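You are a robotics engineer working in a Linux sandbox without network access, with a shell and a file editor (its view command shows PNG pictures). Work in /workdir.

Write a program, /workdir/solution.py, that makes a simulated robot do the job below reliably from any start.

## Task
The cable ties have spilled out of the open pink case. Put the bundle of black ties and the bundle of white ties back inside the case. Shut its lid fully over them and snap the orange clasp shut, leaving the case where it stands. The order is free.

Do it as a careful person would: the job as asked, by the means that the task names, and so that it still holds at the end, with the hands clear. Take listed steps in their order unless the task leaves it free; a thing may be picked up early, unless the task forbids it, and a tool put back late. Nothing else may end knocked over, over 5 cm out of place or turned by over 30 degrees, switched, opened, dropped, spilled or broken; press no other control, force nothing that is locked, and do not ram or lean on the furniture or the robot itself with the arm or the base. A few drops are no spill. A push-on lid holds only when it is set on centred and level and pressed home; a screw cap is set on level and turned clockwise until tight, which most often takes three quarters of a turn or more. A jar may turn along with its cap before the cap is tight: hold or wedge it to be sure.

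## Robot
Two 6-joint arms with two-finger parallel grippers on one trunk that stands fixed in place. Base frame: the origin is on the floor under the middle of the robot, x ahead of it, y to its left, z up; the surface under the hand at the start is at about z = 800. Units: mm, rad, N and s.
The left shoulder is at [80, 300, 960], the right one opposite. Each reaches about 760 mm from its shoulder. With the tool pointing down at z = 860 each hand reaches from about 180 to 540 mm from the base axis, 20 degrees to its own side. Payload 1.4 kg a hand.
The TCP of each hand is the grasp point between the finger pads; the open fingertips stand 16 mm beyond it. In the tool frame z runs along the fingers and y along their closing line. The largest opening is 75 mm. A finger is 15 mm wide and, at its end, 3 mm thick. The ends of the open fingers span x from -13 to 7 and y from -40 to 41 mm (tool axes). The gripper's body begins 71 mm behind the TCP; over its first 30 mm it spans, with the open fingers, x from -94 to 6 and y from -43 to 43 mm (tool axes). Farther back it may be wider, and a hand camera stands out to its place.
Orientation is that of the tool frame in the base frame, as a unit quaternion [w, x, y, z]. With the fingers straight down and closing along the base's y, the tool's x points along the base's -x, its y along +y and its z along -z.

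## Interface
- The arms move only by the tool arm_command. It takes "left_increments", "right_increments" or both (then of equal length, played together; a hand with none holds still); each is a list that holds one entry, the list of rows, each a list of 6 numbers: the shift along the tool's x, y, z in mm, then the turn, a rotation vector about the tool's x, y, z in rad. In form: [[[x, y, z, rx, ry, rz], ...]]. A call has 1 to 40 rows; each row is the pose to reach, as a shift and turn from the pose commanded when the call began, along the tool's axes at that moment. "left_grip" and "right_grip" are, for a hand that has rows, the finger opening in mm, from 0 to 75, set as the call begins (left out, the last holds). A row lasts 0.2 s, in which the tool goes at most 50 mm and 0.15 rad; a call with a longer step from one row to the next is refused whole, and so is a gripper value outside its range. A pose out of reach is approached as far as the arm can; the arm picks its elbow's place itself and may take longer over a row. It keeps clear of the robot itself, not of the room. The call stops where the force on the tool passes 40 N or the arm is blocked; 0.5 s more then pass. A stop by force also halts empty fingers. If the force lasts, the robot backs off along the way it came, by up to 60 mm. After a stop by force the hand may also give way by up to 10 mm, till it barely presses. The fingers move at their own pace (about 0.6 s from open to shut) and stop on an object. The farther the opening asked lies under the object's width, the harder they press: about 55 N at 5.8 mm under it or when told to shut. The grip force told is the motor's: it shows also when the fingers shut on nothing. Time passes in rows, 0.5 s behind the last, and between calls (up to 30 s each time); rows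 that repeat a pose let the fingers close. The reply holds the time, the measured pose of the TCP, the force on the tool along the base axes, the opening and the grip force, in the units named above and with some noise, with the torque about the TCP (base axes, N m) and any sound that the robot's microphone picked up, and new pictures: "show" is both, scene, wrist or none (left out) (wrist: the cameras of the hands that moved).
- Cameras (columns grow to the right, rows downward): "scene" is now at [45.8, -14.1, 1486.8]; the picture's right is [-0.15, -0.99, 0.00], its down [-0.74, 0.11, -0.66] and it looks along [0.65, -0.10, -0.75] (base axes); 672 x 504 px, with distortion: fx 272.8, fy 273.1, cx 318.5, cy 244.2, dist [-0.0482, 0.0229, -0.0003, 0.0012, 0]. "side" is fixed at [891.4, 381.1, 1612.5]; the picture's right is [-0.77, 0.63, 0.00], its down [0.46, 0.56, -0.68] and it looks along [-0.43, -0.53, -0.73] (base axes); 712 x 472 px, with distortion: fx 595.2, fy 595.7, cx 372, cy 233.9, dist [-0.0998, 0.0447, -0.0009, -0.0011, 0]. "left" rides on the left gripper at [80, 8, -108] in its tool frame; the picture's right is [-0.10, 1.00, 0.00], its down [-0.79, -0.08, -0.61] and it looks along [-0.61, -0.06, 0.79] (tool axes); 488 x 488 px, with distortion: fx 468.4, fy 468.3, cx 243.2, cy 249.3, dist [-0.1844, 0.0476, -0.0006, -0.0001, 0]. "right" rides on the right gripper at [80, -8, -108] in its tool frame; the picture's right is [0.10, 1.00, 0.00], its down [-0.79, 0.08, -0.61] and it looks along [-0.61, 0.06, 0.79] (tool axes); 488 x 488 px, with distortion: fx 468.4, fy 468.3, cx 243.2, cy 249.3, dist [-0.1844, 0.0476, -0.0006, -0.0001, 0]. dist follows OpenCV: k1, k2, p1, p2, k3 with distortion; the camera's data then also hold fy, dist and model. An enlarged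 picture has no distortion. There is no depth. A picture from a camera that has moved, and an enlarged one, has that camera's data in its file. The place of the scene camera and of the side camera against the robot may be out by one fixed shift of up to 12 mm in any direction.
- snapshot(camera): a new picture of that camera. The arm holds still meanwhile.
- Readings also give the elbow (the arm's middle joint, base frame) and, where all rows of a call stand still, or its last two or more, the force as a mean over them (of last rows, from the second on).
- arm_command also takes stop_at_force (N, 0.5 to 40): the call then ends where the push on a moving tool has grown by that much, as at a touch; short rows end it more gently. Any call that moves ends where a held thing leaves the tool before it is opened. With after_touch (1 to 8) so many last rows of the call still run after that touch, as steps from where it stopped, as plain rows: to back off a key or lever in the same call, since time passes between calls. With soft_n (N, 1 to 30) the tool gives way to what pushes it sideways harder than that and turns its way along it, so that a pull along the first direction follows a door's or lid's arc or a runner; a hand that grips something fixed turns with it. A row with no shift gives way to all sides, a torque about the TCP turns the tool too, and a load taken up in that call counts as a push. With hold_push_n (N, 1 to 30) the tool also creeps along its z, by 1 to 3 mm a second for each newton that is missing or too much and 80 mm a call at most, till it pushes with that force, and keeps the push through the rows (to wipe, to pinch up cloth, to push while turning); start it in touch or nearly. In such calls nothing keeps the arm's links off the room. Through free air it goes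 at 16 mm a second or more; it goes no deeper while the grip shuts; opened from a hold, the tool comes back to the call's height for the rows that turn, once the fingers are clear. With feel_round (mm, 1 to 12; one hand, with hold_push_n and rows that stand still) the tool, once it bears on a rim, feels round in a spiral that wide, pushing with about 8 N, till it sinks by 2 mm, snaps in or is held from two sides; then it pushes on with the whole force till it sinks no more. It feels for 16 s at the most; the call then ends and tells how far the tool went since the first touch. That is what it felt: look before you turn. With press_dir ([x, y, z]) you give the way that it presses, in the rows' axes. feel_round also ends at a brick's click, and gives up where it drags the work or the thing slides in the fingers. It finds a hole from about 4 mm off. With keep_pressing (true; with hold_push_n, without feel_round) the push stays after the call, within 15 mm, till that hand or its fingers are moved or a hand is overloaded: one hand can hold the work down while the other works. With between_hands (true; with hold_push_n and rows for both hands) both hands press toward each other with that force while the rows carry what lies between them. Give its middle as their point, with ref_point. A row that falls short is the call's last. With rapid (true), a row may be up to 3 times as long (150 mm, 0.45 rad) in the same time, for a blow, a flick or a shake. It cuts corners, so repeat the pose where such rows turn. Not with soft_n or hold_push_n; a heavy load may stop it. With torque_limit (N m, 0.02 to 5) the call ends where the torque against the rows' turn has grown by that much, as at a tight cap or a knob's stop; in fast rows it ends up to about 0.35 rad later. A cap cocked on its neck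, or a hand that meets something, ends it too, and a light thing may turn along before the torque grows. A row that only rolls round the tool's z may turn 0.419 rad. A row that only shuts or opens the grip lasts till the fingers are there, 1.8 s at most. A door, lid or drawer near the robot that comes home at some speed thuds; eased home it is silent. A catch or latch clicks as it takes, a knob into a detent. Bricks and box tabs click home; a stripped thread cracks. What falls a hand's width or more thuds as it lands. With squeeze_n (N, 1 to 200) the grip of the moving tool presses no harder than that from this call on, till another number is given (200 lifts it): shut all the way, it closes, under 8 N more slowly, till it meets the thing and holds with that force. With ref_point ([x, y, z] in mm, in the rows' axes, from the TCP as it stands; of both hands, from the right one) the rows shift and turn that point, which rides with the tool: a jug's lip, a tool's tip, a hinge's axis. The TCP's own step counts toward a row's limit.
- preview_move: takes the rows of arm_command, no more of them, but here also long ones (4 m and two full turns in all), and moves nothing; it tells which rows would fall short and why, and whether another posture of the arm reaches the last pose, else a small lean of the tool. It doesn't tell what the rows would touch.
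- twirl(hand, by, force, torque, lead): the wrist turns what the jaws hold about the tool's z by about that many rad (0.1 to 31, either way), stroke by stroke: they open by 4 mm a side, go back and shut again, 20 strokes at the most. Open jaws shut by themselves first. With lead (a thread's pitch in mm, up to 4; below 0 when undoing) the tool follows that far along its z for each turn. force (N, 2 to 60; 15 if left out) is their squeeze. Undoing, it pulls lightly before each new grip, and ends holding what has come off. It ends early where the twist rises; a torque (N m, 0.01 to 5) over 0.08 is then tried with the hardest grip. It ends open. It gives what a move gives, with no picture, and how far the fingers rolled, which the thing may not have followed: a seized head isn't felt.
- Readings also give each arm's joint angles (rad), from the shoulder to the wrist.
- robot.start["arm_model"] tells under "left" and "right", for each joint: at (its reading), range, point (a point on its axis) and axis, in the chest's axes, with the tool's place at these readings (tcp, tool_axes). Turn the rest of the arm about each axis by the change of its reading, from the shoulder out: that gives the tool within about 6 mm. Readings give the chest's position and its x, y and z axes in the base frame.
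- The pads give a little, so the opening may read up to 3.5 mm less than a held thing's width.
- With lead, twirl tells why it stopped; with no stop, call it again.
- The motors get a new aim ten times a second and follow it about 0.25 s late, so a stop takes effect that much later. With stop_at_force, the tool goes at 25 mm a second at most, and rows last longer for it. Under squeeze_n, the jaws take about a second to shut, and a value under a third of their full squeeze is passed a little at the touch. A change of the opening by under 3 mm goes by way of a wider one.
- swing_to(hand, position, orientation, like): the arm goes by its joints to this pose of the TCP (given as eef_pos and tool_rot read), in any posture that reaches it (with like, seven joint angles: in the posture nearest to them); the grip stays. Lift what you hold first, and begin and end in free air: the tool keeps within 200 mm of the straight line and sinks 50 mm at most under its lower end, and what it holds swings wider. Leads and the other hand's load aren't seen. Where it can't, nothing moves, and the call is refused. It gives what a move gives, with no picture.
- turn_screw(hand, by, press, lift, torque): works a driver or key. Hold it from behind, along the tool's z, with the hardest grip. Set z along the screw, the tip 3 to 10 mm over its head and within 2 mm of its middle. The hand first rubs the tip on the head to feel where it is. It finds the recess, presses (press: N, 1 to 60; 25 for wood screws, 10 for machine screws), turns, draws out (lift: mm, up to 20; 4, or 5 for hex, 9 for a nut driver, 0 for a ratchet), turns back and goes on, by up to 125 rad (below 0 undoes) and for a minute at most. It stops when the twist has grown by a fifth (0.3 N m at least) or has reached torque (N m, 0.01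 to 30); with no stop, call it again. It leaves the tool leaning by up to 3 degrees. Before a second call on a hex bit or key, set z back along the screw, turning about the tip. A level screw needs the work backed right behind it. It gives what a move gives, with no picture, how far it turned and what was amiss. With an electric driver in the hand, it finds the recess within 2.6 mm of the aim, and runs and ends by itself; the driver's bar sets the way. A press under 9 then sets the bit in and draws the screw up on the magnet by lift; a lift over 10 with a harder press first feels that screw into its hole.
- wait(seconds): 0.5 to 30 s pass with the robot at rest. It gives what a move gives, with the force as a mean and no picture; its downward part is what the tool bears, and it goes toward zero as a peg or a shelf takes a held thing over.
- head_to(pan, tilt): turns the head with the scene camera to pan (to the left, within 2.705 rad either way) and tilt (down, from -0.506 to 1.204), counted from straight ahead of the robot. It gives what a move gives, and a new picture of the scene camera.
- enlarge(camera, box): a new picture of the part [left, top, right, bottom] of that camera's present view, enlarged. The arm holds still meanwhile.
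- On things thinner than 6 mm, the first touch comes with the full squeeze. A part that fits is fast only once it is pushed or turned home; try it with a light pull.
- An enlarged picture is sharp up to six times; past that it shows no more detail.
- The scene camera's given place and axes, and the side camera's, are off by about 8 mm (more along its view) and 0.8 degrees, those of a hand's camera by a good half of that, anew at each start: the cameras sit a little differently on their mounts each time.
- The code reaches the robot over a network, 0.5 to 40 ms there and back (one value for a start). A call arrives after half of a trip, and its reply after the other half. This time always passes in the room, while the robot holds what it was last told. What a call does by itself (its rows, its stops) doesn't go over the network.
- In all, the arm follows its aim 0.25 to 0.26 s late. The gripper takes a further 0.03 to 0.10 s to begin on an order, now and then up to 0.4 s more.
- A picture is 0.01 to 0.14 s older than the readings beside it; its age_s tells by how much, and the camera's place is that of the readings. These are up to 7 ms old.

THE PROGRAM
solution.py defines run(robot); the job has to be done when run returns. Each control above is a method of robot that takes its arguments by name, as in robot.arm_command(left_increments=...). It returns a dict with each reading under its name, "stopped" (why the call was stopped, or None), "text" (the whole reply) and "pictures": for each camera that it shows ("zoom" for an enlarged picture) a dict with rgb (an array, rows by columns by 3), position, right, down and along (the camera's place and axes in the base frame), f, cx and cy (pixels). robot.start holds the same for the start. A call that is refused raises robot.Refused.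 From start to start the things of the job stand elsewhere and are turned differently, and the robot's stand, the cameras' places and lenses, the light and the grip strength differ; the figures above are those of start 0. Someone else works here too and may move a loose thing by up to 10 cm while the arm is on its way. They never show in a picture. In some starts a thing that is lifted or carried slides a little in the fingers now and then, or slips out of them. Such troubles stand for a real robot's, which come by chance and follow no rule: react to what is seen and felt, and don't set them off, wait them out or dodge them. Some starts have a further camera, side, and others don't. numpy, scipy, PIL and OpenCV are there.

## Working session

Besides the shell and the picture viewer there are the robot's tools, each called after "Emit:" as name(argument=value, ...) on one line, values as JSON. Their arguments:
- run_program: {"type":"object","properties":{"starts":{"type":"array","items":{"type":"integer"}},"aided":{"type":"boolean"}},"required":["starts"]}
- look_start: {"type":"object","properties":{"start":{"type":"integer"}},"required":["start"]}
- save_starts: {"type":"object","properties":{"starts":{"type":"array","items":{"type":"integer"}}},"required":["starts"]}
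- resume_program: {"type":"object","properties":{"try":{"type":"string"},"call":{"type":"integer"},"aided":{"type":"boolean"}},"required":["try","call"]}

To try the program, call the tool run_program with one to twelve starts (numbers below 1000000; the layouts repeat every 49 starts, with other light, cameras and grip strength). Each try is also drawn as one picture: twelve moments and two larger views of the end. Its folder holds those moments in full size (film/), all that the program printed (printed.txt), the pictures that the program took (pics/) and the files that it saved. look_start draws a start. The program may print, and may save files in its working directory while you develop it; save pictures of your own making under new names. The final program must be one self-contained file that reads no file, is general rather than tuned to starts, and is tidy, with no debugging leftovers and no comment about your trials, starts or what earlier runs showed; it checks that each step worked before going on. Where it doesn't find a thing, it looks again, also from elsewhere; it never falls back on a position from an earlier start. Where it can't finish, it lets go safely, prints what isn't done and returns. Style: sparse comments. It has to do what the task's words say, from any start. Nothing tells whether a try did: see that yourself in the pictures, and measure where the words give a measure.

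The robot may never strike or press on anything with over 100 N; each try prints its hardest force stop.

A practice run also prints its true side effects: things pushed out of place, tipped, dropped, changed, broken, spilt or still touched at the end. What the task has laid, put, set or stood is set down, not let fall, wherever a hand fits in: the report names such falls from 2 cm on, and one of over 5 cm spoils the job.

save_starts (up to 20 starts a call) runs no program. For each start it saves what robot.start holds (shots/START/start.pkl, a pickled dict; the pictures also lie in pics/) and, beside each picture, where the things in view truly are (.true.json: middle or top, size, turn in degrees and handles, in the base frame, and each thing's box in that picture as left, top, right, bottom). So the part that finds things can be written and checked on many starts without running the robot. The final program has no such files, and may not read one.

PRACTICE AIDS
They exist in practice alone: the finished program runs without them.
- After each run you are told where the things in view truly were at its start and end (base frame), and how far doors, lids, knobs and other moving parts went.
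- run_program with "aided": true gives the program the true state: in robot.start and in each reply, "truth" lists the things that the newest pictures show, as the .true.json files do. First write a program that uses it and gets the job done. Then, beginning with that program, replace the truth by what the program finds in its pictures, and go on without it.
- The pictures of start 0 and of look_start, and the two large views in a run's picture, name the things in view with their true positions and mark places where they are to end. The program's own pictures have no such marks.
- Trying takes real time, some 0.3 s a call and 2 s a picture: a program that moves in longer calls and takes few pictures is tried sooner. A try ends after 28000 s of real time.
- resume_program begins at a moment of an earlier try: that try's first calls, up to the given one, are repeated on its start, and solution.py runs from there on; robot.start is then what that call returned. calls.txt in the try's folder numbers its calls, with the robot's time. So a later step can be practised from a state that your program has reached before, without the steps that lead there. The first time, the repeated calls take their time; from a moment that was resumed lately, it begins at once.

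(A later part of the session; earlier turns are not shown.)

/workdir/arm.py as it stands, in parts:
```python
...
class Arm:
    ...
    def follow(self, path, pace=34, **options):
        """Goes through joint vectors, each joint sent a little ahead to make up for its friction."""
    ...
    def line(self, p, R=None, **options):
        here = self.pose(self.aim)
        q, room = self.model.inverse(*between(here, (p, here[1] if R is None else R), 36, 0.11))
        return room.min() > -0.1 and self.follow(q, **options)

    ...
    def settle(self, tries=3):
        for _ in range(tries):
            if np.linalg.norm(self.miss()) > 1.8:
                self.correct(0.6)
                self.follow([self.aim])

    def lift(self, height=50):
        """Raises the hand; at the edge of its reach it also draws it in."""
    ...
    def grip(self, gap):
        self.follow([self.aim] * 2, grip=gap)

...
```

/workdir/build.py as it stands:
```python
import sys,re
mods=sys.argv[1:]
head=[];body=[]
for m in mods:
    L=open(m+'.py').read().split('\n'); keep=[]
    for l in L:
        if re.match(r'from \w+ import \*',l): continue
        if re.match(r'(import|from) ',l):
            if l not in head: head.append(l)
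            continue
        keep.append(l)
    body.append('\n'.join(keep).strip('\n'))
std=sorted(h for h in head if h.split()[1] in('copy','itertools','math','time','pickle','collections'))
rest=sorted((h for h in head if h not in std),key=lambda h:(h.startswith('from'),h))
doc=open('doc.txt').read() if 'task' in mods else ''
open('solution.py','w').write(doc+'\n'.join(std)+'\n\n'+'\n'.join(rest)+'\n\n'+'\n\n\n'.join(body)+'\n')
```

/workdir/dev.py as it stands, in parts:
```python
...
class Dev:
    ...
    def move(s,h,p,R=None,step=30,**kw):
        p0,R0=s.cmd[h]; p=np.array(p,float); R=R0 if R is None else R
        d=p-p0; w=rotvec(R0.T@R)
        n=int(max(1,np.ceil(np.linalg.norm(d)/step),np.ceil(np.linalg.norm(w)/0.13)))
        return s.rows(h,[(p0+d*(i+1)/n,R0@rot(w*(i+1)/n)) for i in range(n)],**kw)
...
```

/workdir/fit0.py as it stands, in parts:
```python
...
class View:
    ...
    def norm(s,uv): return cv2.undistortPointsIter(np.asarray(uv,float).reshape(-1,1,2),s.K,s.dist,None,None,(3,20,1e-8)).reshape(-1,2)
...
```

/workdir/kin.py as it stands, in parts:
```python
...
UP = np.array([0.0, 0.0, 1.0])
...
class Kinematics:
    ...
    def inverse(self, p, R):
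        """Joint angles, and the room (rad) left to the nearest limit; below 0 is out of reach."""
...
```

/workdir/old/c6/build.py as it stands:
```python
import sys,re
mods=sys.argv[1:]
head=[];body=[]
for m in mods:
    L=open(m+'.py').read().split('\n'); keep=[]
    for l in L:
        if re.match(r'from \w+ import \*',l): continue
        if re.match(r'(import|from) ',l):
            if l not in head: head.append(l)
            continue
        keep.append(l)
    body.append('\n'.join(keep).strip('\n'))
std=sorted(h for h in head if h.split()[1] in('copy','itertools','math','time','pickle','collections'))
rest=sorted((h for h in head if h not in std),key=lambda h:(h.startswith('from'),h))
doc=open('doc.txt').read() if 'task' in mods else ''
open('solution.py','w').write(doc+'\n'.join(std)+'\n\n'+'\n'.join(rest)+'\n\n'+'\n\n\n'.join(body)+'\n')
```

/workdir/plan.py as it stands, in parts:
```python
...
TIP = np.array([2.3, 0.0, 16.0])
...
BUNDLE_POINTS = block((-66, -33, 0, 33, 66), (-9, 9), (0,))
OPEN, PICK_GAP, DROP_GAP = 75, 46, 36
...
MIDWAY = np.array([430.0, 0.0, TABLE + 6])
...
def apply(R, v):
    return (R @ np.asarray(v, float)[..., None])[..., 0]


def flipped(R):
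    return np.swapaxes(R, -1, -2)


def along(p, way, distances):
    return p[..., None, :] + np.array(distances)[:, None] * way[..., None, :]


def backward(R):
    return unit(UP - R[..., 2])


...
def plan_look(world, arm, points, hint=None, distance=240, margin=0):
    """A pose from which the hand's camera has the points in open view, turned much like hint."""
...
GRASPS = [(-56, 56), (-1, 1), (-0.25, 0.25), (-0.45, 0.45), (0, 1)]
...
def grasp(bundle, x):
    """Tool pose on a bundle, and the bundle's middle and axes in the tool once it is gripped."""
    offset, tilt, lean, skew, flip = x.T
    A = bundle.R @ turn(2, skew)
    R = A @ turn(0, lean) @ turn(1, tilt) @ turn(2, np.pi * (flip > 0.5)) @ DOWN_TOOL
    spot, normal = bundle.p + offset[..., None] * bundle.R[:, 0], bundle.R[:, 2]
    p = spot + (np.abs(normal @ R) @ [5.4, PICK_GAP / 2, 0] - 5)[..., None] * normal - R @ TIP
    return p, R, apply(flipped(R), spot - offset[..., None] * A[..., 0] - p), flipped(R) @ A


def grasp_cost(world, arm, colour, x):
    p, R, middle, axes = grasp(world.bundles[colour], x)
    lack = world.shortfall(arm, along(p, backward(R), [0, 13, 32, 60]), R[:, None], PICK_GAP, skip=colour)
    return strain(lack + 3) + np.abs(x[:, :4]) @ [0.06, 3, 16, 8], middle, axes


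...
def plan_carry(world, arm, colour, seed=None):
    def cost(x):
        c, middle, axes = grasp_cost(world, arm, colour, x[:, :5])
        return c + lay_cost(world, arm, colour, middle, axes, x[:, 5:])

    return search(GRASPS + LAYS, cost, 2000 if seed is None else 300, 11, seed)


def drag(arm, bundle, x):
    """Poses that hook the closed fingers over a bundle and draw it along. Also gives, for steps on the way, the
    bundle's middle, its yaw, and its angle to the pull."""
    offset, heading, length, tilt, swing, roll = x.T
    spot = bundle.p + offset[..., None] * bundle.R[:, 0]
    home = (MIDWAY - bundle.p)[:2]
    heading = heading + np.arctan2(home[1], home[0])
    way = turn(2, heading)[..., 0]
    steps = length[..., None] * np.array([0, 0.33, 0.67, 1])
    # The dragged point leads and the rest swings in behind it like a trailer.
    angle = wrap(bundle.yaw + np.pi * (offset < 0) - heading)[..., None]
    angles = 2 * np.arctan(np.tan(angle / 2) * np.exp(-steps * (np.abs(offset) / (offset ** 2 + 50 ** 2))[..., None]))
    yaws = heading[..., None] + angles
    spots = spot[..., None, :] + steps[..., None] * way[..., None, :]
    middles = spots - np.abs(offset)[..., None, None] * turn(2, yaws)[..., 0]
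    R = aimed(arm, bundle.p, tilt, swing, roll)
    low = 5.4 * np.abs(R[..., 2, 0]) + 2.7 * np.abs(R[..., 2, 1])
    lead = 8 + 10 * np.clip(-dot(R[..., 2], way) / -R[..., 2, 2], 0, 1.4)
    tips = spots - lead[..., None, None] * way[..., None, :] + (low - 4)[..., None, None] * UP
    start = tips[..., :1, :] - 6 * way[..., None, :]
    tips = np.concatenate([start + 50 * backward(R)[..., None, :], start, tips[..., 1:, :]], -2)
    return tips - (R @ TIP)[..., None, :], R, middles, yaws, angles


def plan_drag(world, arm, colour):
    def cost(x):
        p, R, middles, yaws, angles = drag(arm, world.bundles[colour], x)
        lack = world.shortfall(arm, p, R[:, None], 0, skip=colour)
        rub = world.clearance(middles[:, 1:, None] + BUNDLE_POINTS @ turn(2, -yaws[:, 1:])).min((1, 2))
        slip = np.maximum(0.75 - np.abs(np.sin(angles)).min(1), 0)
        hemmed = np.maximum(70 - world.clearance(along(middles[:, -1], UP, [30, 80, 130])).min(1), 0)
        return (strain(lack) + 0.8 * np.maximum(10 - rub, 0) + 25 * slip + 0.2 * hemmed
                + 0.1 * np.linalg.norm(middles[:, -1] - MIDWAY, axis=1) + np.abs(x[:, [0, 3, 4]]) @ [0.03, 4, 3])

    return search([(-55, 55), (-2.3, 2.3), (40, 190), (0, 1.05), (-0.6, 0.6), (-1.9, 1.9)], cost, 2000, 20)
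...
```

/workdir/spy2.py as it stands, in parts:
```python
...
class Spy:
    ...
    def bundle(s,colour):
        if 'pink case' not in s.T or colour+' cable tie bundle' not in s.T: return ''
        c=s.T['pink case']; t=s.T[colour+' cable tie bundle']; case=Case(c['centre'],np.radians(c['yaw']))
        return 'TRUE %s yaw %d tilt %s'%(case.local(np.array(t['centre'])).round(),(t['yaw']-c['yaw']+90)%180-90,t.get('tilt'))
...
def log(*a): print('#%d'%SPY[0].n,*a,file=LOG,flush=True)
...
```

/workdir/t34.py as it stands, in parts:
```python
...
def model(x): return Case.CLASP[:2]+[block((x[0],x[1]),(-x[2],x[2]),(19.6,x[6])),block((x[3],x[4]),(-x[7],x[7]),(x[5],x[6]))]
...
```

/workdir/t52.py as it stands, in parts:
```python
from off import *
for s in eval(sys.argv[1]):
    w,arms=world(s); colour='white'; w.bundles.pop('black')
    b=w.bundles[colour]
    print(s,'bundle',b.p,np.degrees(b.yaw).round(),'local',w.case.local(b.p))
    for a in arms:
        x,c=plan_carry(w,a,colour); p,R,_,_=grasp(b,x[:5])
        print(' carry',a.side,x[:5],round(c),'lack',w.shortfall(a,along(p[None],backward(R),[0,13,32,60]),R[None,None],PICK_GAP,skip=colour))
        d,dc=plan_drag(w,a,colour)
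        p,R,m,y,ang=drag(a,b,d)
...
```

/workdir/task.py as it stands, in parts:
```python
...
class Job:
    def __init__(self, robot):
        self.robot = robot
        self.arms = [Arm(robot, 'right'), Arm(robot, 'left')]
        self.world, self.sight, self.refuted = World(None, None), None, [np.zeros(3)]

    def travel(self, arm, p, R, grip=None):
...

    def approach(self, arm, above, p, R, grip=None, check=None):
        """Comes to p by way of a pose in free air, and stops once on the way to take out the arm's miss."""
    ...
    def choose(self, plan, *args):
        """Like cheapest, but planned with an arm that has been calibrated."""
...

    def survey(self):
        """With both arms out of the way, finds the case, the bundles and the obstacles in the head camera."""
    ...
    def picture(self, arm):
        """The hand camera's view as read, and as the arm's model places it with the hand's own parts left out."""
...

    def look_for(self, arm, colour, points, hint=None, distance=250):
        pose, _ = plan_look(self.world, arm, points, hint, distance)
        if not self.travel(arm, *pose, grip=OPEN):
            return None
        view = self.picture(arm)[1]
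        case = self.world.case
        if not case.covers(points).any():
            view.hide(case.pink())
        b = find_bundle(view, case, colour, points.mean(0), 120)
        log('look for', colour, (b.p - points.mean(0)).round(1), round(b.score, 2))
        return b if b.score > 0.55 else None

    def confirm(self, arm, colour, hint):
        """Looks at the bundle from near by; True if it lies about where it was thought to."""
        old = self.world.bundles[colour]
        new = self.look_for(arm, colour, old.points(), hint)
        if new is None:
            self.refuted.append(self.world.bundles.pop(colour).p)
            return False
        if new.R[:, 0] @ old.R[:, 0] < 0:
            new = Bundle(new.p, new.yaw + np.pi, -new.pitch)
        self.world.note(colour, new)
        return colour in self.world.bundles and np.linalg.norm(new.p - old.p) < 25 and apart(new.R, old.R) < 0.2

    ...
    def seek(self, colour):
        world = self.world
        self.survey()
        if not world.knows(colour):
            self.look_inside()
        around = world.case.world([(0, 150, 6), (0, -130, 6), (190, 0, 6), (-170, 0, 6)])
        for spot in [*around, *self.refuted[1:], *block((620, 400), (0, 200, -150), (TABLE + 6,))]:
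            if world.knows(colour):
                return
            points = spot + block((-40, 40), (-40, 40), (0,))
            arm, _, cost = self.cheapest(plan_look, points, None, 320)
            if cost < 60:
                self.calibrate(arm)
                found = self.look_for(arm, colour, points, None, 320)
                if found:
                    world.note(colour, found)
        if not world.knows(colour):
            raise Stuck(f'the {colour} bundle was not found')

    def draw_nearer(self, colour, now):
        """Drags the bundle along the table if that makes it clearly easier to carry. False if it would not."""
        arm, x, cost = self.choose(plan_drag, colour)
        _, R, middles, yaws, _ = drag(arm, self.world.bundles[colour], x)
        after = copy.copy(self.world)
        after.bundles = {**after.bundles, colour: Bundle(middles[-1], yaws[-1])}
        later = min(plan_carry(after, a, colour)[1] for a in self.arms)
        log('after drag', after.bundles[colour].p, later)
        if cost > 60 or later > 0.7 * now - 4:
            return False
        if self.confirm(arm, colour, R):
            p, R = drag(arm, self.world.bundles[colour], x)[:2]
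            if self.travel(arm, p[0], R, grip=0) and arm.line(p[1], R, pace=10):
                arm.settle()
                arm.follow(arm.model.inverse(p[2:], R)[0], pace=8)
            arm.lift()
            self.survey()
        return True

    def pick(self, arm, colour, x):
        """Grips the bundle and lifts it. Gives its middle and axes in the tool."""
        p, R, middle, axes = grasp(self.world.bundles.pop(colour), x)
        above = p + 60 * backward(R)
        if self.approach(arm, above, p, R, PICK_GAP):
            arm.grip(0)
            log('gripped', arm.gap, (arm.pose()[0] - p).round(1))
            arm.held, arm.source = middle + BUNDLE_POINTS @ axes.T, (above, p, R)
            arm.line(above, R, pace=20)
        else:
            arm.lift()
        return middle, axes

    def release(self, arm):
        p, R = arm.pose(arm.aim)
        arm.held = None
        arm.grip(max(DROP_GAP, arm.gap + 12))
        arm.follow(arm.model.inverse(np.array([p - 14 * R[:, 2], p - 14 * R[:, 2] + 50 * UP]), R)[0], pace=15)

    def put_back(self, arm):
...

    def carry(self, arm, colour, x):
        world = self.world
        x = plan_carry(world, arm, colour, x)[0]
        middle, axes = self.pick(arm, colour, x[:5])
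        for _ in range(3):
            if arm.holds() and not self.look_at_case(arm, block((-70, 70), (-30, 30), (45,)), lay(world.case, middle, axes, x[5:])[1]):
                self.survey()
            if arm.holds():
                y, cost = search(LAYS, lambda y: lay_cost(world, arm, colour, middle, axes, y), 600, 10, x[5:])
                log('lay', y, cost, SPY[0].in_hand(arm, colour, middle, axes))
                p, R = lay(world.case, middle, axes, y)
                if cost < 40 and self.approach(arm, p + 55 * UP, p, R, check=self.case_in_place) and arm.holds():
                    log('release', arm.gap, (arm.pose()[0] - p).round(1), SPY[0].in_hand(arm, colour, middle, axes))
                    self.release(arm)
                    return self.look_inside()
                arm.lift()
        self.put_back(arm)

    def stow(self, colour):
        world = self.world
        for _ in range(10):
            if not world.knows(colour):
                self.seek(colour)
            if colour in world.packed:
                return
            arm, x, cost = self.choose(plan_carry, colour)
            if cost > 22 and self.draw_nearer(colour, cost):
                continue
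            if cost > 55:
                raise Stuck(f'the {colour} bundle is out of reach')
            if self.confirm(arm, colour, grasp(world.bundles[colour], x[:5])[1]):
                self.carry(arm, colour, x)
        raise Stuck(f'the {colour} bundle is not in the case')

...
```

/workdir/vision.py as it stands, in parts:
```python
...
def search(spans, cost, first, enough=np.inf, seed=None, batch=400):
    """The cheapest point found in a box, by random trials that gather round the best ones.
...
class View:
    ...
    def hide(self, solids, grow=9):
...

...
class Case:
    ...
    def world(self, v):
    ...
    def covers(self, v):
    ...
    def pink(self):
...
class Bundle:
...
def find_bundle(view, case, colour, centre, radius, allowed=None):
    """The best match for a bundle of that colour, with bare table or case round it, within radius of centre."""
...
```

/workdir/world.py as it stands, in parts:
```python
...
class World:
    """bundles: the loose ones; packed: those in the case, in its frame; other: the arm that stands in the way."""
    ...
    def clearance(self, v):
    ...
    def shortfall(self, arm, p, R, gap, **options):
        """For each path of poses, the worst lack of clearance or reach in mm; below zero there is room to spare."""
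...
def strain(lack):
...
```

View /workdir/v/top.png

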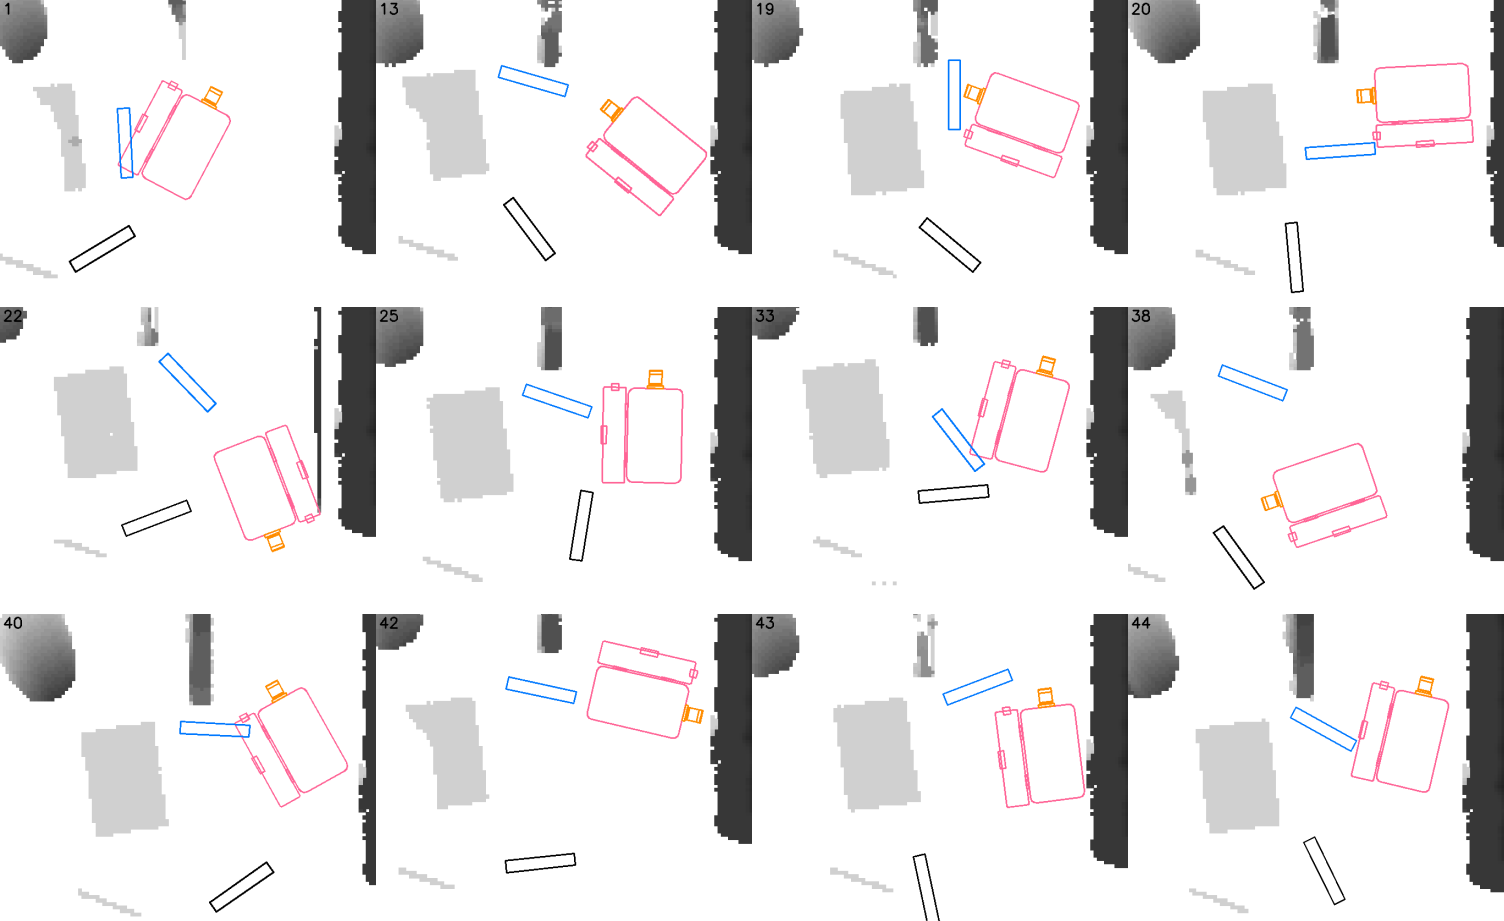

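```bash
cd /workdir && python3 - <<'E'
s=open('plan.py').read()
s=s.replace("""    spot, normal = bundle.p + offset[..., None] * bundle.R[:, 0], bundle.R[:, 2]
    p = spot + (np.abs(normal @ R) @ [5.4, PICK_GAP / 2, 0] - 5)[..., None] * normal - R @ TIP
""","""    spot, normal = bundle.p + offset[..., None] * bundle.R[..., 0], bundle.R[..., 2]
    p = spot + (np.abs(apply(flipped(R), normal)) @ [5.4, PICK_GAP / 2, 0] - 5)[..., None] * normal - R @ TIP
""")
s=s.replace("""def grasp_cost(world, arm, colour, x):
    p, R, middle, axes = grasp(world.bundles[colour], x)
""","""def grasp_cost(world, arm, colour, x, bundle=None):
    p, R, middle, axes = grasp(bundle or world.bundles[colour], x)
""")
s=s.replace("""def drag(arm, bundle, x):""","""def remoteness(world, middles):
    hemmed = np.maximum(70 - world.clearance(along(middles, UP, [30, 80, 130])).min(1), 0)
    return 0.2 * hemmed + 0.1 * np.linalg.norm(middles - MIDWAY, axis=1)


def moved_to(x):
    return Bundle(MIDWAY + x[..., 5:7] @ np.eye(2, 3), x[..., 7])


def plan_move(world, arm, colour, seed=None):
    \"\"\"A grasp, and a free place on the table to set the bundle down for a better one.\"\"\"
    others = [b.points() for c, b in world.bundles.items() if c != colour]

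    def cost(x):
        new = moved_to(x)
        points = new.p[:, None] + BUNDLE_POINTS @ flipped(new.R)
        near = np.min([world.clearance(points), *[np.linalg.norm(points - p, axis=-1) for b in others for p in b]], (0, 2))
        return (grasp_cost(world, arm, colour, x[:, :5])[0] + 0.3 * grasp_cost(world, arm, colour, x[:, :5], new)[0]
                + np.maximum(35 - near, 0) + 0.5 * remoteness(world, new.p))

    return search(GRASPS + [(-100, 120), (-180, 180), (-3.2, 3.2)], cost, 2000 if seed is None else 300, 15, seed)


def drag(arm, bundle, x):""")
s=s.replace("""        slip = np.maximum(0.75 - np.abs(np.sin(angles)).min(1), 0)
        hemmed = np.maximum(70 - world.clearance(along(middles[:, -1], UP, [30, 80, 130])).min(1), 0)
        return (strain(lack) + 0.8 * np.maximum(10 - rub, 0) + 25 * slip + 0.2 * hemmed
                + 0.1 * np.linalg.norm(middles[:, -1] - MIDWAY, axis=1) + np.abs(x[:, [0, 3, 4]]) @ [0.03, 4, 3])
""","""        slip = np.maximum(0.75 - np.abs(np.sin(angles)), 0) @ [120, 15, 15, 15]
        return (strain(lack) + 0.8 * np.maximum(10 - rub, 0) + slip + remoteness(world, middles[:, -1])
                + np.abs(x[:, [0, 3, 4]]) @ [0.03, 4, 3])
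""")
open('plan.py','w').write(s)
s=open('t52.py').read()
s=s.replace("        d,dc=plan_drag","        x,c=plan_move(w,a,colour); p,R,_,_=grasp(b,x[:5]); print(' move',a.side,x,round(c),'lack',w.shortfall(a,along(p[None],backward(R),[0,13,32,60]),R[None,None],PICK_GAP,skip=colour))\n        d,dc=plan_drag")
open('t52.py','w').write(s)
E
OMP_NUM_THREADS=1 python3 t52.py "[1,48,19,25]" > /tmp/a.txt & OMP_NUM_THREADS=1 python3 t52.py "[13,38,40,42,43]"; wait; cat /tmp/a.txt
```

```text
13 bundle [716.  82. 806.] 74.0 local [272.99  53.78   6.  ]
 carry right [-56.    -1.    -0.2   -0.44   0.  ] 122 lack [18.72]
 move right [-56.    -1.    -0.25  -0.35   0.43   0.08  -0.38   1.32] 95 lack [15.33]
 drag right [-28.76  -1.14  48.91   1.04  -0.12  -1.58] 35 lack [-4.65] angles [123. 116. 109. 101.] tips [[721.0, 40.0, 805.0], [685.0, 81.0, 805.0]] end [693.93 113.97 806.  ] -128.0
 carry left [-50.29   1.    -0.25   0.45   0.66] 710 lack [158.99]
 move left [-56.     1.    -0.25   0.45   0.83 -63.96  16.64   2.33] 584 lack [158.03]
 drag left [  1.92  -0.07 190.     0.9    0.05  -1.68] 15 lack [-10.53] angles [-118. -116. -113. -111.] tips [[741.0, 89.0, 804.0], [550.0, 48.0, 804.0]] end [530.55  41.73 806.  ] -278.0
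38 bundle [727. 148. 806.] 69.0 local [  71.96 -239.47    6.  ]
 carry right [-56.    -0.96  -0.25  -0.04   1.  ] 568 lack [155.59]
 move right [ -56.     -0.84   -0.25   -0.09    1.   -100.     82.91    0.2 ] 587 lack [158.2]
 drag right [-55.     1.62  40.     1.04  -0.18   1.86] 164 lack [33.56] angles [-50. -45. -40. -35.] tips [[700.0, 109.0, 805.0], [723.0, 69.0, 805.0]] end [732.32 116.49 806.  ] -96.0
 carry left [34.67 -1.   -0.25 -0.45  0.03] 486 lack [132.59]
 move left [ 56.    -0.91  -0.25  -0.45   0.65 -83.81 -17.37   0.66] 502 lack [130.17]
 drag left [  0.08  -0.11 114.44   0.71   0.    -1.89] 25 lack [-9.54] angles [-131. -131. -131. -131.] tips [[747.0, 155.0, 805.0], [634.0, 114.0, 805.0]] end [619.69 108.26 806.  ] -291.0
40 bundle [647. -34. 806.] -93.0 local [105.54 145.02   6.  ]
 carry right [-56.     0.74   0.25  -0.45   0.8 ] 51 lack [6.15]
 move right [-56.     0.74   0.25  -0.45   0.88  -4.99  -3.85   3.2 ] 52 lack [6.14]
 drag right [  5.98   0.01 184.68   0.83  -0.22  -0.32] 8 lack [-11.07] angles [95. 87. 78. 71.] tips [[671.0, -43.0, 807.0], [483.0, -17.0, 807.0]] end [466.6   -8.71 806.  ] 242.0
 carry left [-33.78  -0.8    0.14   0.45   0.39] 120 lack [-3.94]
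 move left [-11.43  -0.79   0.25   0.39   0.33  27.04 -11.46  -0.35] 15 lack [-10.68]
 drag left [ -0.21   0.07 189.11   0.98   0.06   1.34] 7 lack [-14.52] angles [-88. -88. -88. -87.] tips [[675.0, -36.0, 805.0], [480.0, -20.0, 805.0]] end [458.55 -18.16 806.  ] 88.0
42 bundle [726.  66. 806.] -102.0 local [-195.4   -20.48    6.  ]
 carry right [56.    1.    0.25 -0.45  0.97] 261 lack [36.75]
 move right [56.    1.    0.25 -0.45  0.78 -2.24 -2.28 -3.2 ] 169 lack [36.66]
 drag right [ 29.55  -0.77 130.12   1.05   0.01  -1.66] 30 lack [-3.87] angles [109.  88.  67.  49.] tips [[739.0, 25.0, 805.0], [623.0, 96.0, 805.0]] end [637.13 113.8  806.  ] -163.0
 carry left [-15.96  -1.     0.25   0.45   0.32] 644 lack [175.27]
 move left [ 32.74  -1.     0.25   0.45   0.15 -35.28  68.53  -1.59] 622 lack [169.58]
 drag left [ -1.12   0.   190.     0.87   0.01  -1.87] 15 lack [-10.9] angles [-115. -113. -112. -110.] tips [[750.0, 72.0, 805.0], [559.0, 29.0, 805.0]] end [540.81  23.87 806.  ] -277.0
43 bundle [732. -56. 806.] -69.0 local [151.4  133.54   6.  ]
 carry right [56.   -1.    0.25  0.45  0.  ] 726 lack [200.97]
 move right [  54.23   -1.      0.25    0.45    0.2  -100.   -165.39   -0.63] 742 lack [201.35]
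 drag right [-55.     0.28 181.55   1.05  -0.52   1.74] 38 lack [-3.61] angles [-75. -46. -26. -14.] tips [[740.0, -2.0, 805.0], [554.0, -20.0, 805.0]] end [586.02 -30.88 806.  ] 171.0
 carry left [-56.    -1.     0.12   0.45   0.  ] 200 lack [33.85]
 move left [-55.96  -0.97   0.25   0.44   0.43   0.31  -0.1   -0.85] 90 lack [14.69]
 drag left [-50.44   0.27 190.     0.92  -0.12   1.9 ] 34 lack [-8.16] angles [-74. -44. -24. -13.] tips [[738.0, -7.0, 805.0], [542.0, -24.0, 805.0]] end [574.59 -32.17 806.  ] 172.0
1 bundle [591. 147. 806.] 3.0 local [-50.68 112.36   6.  ]
 carry right [-54.83  -0.91  -0.06   0.     0.22] 31 lack [2.09]
 move right [-55.98  -0.88  -0.02   0.     0.41 -16.51 -14.51  -0.41] 34 lack [2.93]
 drag right [-55.    -2.3   60.01   0.92  -0.29  -1.41] 40 lack [-2.68] angles [92. 81. 70. 60.] tips [[536.0, 130.0, 804.0], [536.0, 196.0, 804.0]] end [583.2  176.87 806.  ] -210.0
 carry left [-56.    -0.89  -0.03  -0.45   0.1 ] 24 lack [-1.1]
 move left [ 56.    -0.57  -0.25  -0.45   0.07 -19.82 -10.6    1.35] 18 lack [-9.3]
 drag left [ 0.53 -1.54 74.28  0.45 -0.39 -0.58] 32 lack [-8.22] angles [-131. -131. -131. -131.] tips [[606.0, 132.0, 804.0], [550.0, 190.0, 804.0]] end [539.01 200.04 806.  ] -356.0
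48 bundle [695. 114. 806.] 66.0 local [-186.87 -121.6     6.  ]
 carry right [-55.08  -0.99  -0.25  -0.05   0.04] 51 lack [6.76]
 move right [-56.    -0.98  -0.25  -0.05   0.38   6.26 126.7    0.26] 66 lack [6.71]
 drag right [-55.    -1.28  48.49   0.88   0.13  -1.08] 38 lack [-0.14] angles [116. 108.  99.  90.] tips [[682.0, 53.0, 806.0], [647.0, 95.0, 806.0]] end [684.16 135.86 806.  ] -141.0
 carry left [ 0.41 -0.91 -0.25 -0.45  0.33] 25 lack [-0.9]
 move left [  2.36  -0.9   -0.25  -0.45   0.05   6.98 126.43   0.16] 32 lack [-1.08]
 drag left [ -1.49  -0.5  190.     0.9    0.06   0.46] 19 lack [-12.56] angles [71. 69. 67. 65.] tips [[721.0, 110.0, 807.0], [526.0, 128.0, 807.0]] end [505.91 130.98 806.  ] -120.0
19 bundle [688.  -9. 806.] 180.0 local [150.45  16.45   6.  ]
 carry right [-12.13   0.92  -0.16   0.4    0.93] 87 lack [15.82]
 move right [56.    0.9   0.25 -0.09  0.93 -0.15 -0.54  3.2 ] 18 lack [-3.58]
 drag right [53.82 -1.26 53.99  0.81 -0.34 -1.24] 33 lack [-8.04] angles [74. 64. 55. 47.] tips [[639.0, -26.0, 804.0], [622.0, 32.0, 804.0]] end [667.4   18.87 806.  ] 153.0
 carry left [53.47  0.75 -0.09 -0.44  0.56] 113 lack [10.72]
 move left [30.15  0.78  0.21 -0.28  0.83 -2.13  8.25  1.86] 14 lack [-7.69]
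 drag left [21.91 -1.07 42.22  0.74 -0.   -1.54] 30 lack [-8.83] angles [63. 58. 53. 49.] tips [[676.0, -28.0, 804.0], [654.0, 15.0, 804.0]] end [668.28  23.15 806.  ] 165.0
25 bundle [690.  34. 806.] -109.0 local [ 66.55 198.19   6.  ]
 carry right [-2.57  0.96  0.21 -0.44  0.56] 86 lack [17.22]
 move right [36.22  0.81  0.25 -0.45  0.6  -0.28 -0.33 -1.86] 87 lack [16.83]
 drag right [ -1.44  -0.01 190.     1.02  -0.6    1.71] 14 lack [-5.03] angles [-116. -114. -112. -110.] tips [[718.0, 39.0, 805.0], [524.0, 16.0, 805.0]] end [501.4   12.14 806.  ] -283.0
 carry left [ 5.21 -1.    0.25  0.45  0.38] 562 lack [151.9]
 move left [ 56.    -1.     0.25   0.45   0.12 -18.35  19.09  -0.43] 529 lack [142.47]
 drag left [  3.73  -0.02 190.     0.8   -0.25   1.52] 11 lack [-14.65] angles [65. 60. 56. 51.] tips [[710.0, 33.0, 805.0], [515.0, 12.0, 805.0]] end [501.88  13.33 806.  ] -123.0
```

```bash
cd /workdir && python3 - <<'E'
s=open('task.py').read()
a=s.index("    def look_for(self"); b=s.index("    def confirm(self")
s=s[:a]+'''    def look_for(self, arm, colour, points, hint=None, distance=250):
        """A weak match may be partly hidden, and gets a second look aimed right at it."""
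        case = self.world.case
        for _ in range(2):
            pose, _ = plan_look(self.world, arm, points, hint, distance)
            if not self.travel(arm, *pose, grip=OPEN):
                break
            view = self.picture(arm)[1]
            if not case.covers(points).any():
                view.hide(case.pink())
            b = find_bundle(view, case, colour, points.mean(0), 120)
            log('look for', colour, (b.p - points.mean(0)).round(1), round(b.score, 2))
            if not 0.35 < b.score < 0.55:
                return b if b.score > 0.5 else None
            points, hint = b.points(), None
        return None

'''+s[b:]
s=s.replace("for spot in [*around, *self.refuted[1:],","for spot in [*self.picked[-1:], *around, *self.refuted[1:],")
s=s.replace("self.world, self.sight, self.refuted = World(None, None), None, [np.zeros(3)]","self.world, self.sight = World(None, None), None\n        self.refuted, self.picked = [np.zeros(3)], []")
a=s.index("    def draw_nearer(self"); b=s.index("    def release(self")
s=s[:a]+'''    def pick(self, arm, colour, x):
        """Grips the bundle and lifts it. Gives its middle and axes in the tool."""
        p, R, middle, axes = grasp(self.world.bundles.pop(colour), x)
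        self.picked.append(p + R @ middle)
        above = p + 60 * backward(R)
        if self.approach(arm, above, p, R, PICK_GAP):
            arm.grip(0)
            log('gripped', arm.gap, (arm.pose()[0] - p).round(1))
            arm.held, arm.source = middle + BUNDLE_POINTS @ axes.T, (above, p, R)
        if not arm.line(above, R, pace=20):
            arm.lift()
        return middle, axes

'''+s[b:]
s=s.replace('''    def carry(self, arm, colour, x):
        world = self.world
        x = plan_carry(world, arm, colour, x)[0]
''','''    def move(self, arm, colour, x):
        x = plan_move(self.world, arm, colour, x)[0]
        self.pick(arm, colour, x[:5])
        p, R = grasp(moved_to(x), x[:5])[:2]
        arm.source = p + 60 * backward(R), p, R
        self.put_back(arm)

    def draw(self, arm, colour, x):
        p, R = drag(arm, self.world.bundles[colour], x)[:2]
        if self.travel(arm, p[0], R, grip=0) and arm.line(p[1], R, pace=10):
            arm.settle()
            arm.follow(arm.model.inverse(p[2:], R)[0], pace=8)
        arm.line(arm.pose()[0] + 50 * backward(R))

    def bring_nearer(self, colour, now):
        """Sets or drags the bundle to a place from which it is clearly easier to carry. False if there is none."""
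        arm, x, cost = self.choose(plan_move, colour)
        R, goal, action = grasp(self.world.bundles[colour], x[:5])[1], moved_to(x), self.move
        if cost > 12 and (pull := self.choose(plan_drag, colour))[2] < cost:
            arm, x, cost = pull
            _, R, middles, yaws, _ = drag(arm, self.world.bundles[colour], x)
            goal, action = Bundle(middles[-1], yaws[-1]), self.draw
        after = copy.copy(self.world)
        after.bundles = {**after.bundles, colour: goal}
        later = min(plan_carry(after, a, colour)[1] for a in self.arms)
        log('after', action.__name__, goal.p, later)
        if cost > 60 or later > 0.7 * now - 4:
            return False
        if self.confirm(arm, colour, R):
            action(arm, colour, x)
            self.survey()
        return True

    def carry(self, arm, colour, x):
        world = self.world
''')
s=s.replace("if cost > 22 and self.draw_nearer(colour, cost):","if cost > 21 and self.bring_nearer(colour, cost):")
s=s.replace('''                self.carry(arm, colour, x)
''','''                x, exact = plan_carry(world, arm, colour, x)
                log('exact', x, round(exact, 1))
                if exact < max(cost, 19) + 3:
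                    self.carry(arm, colour, x)
''')
open('task.py','w').write(s)
E
python3 build.py kin vision arm world plan task spy2 exp10 && python3 -c "import solution"
```

```text
(no output)
```

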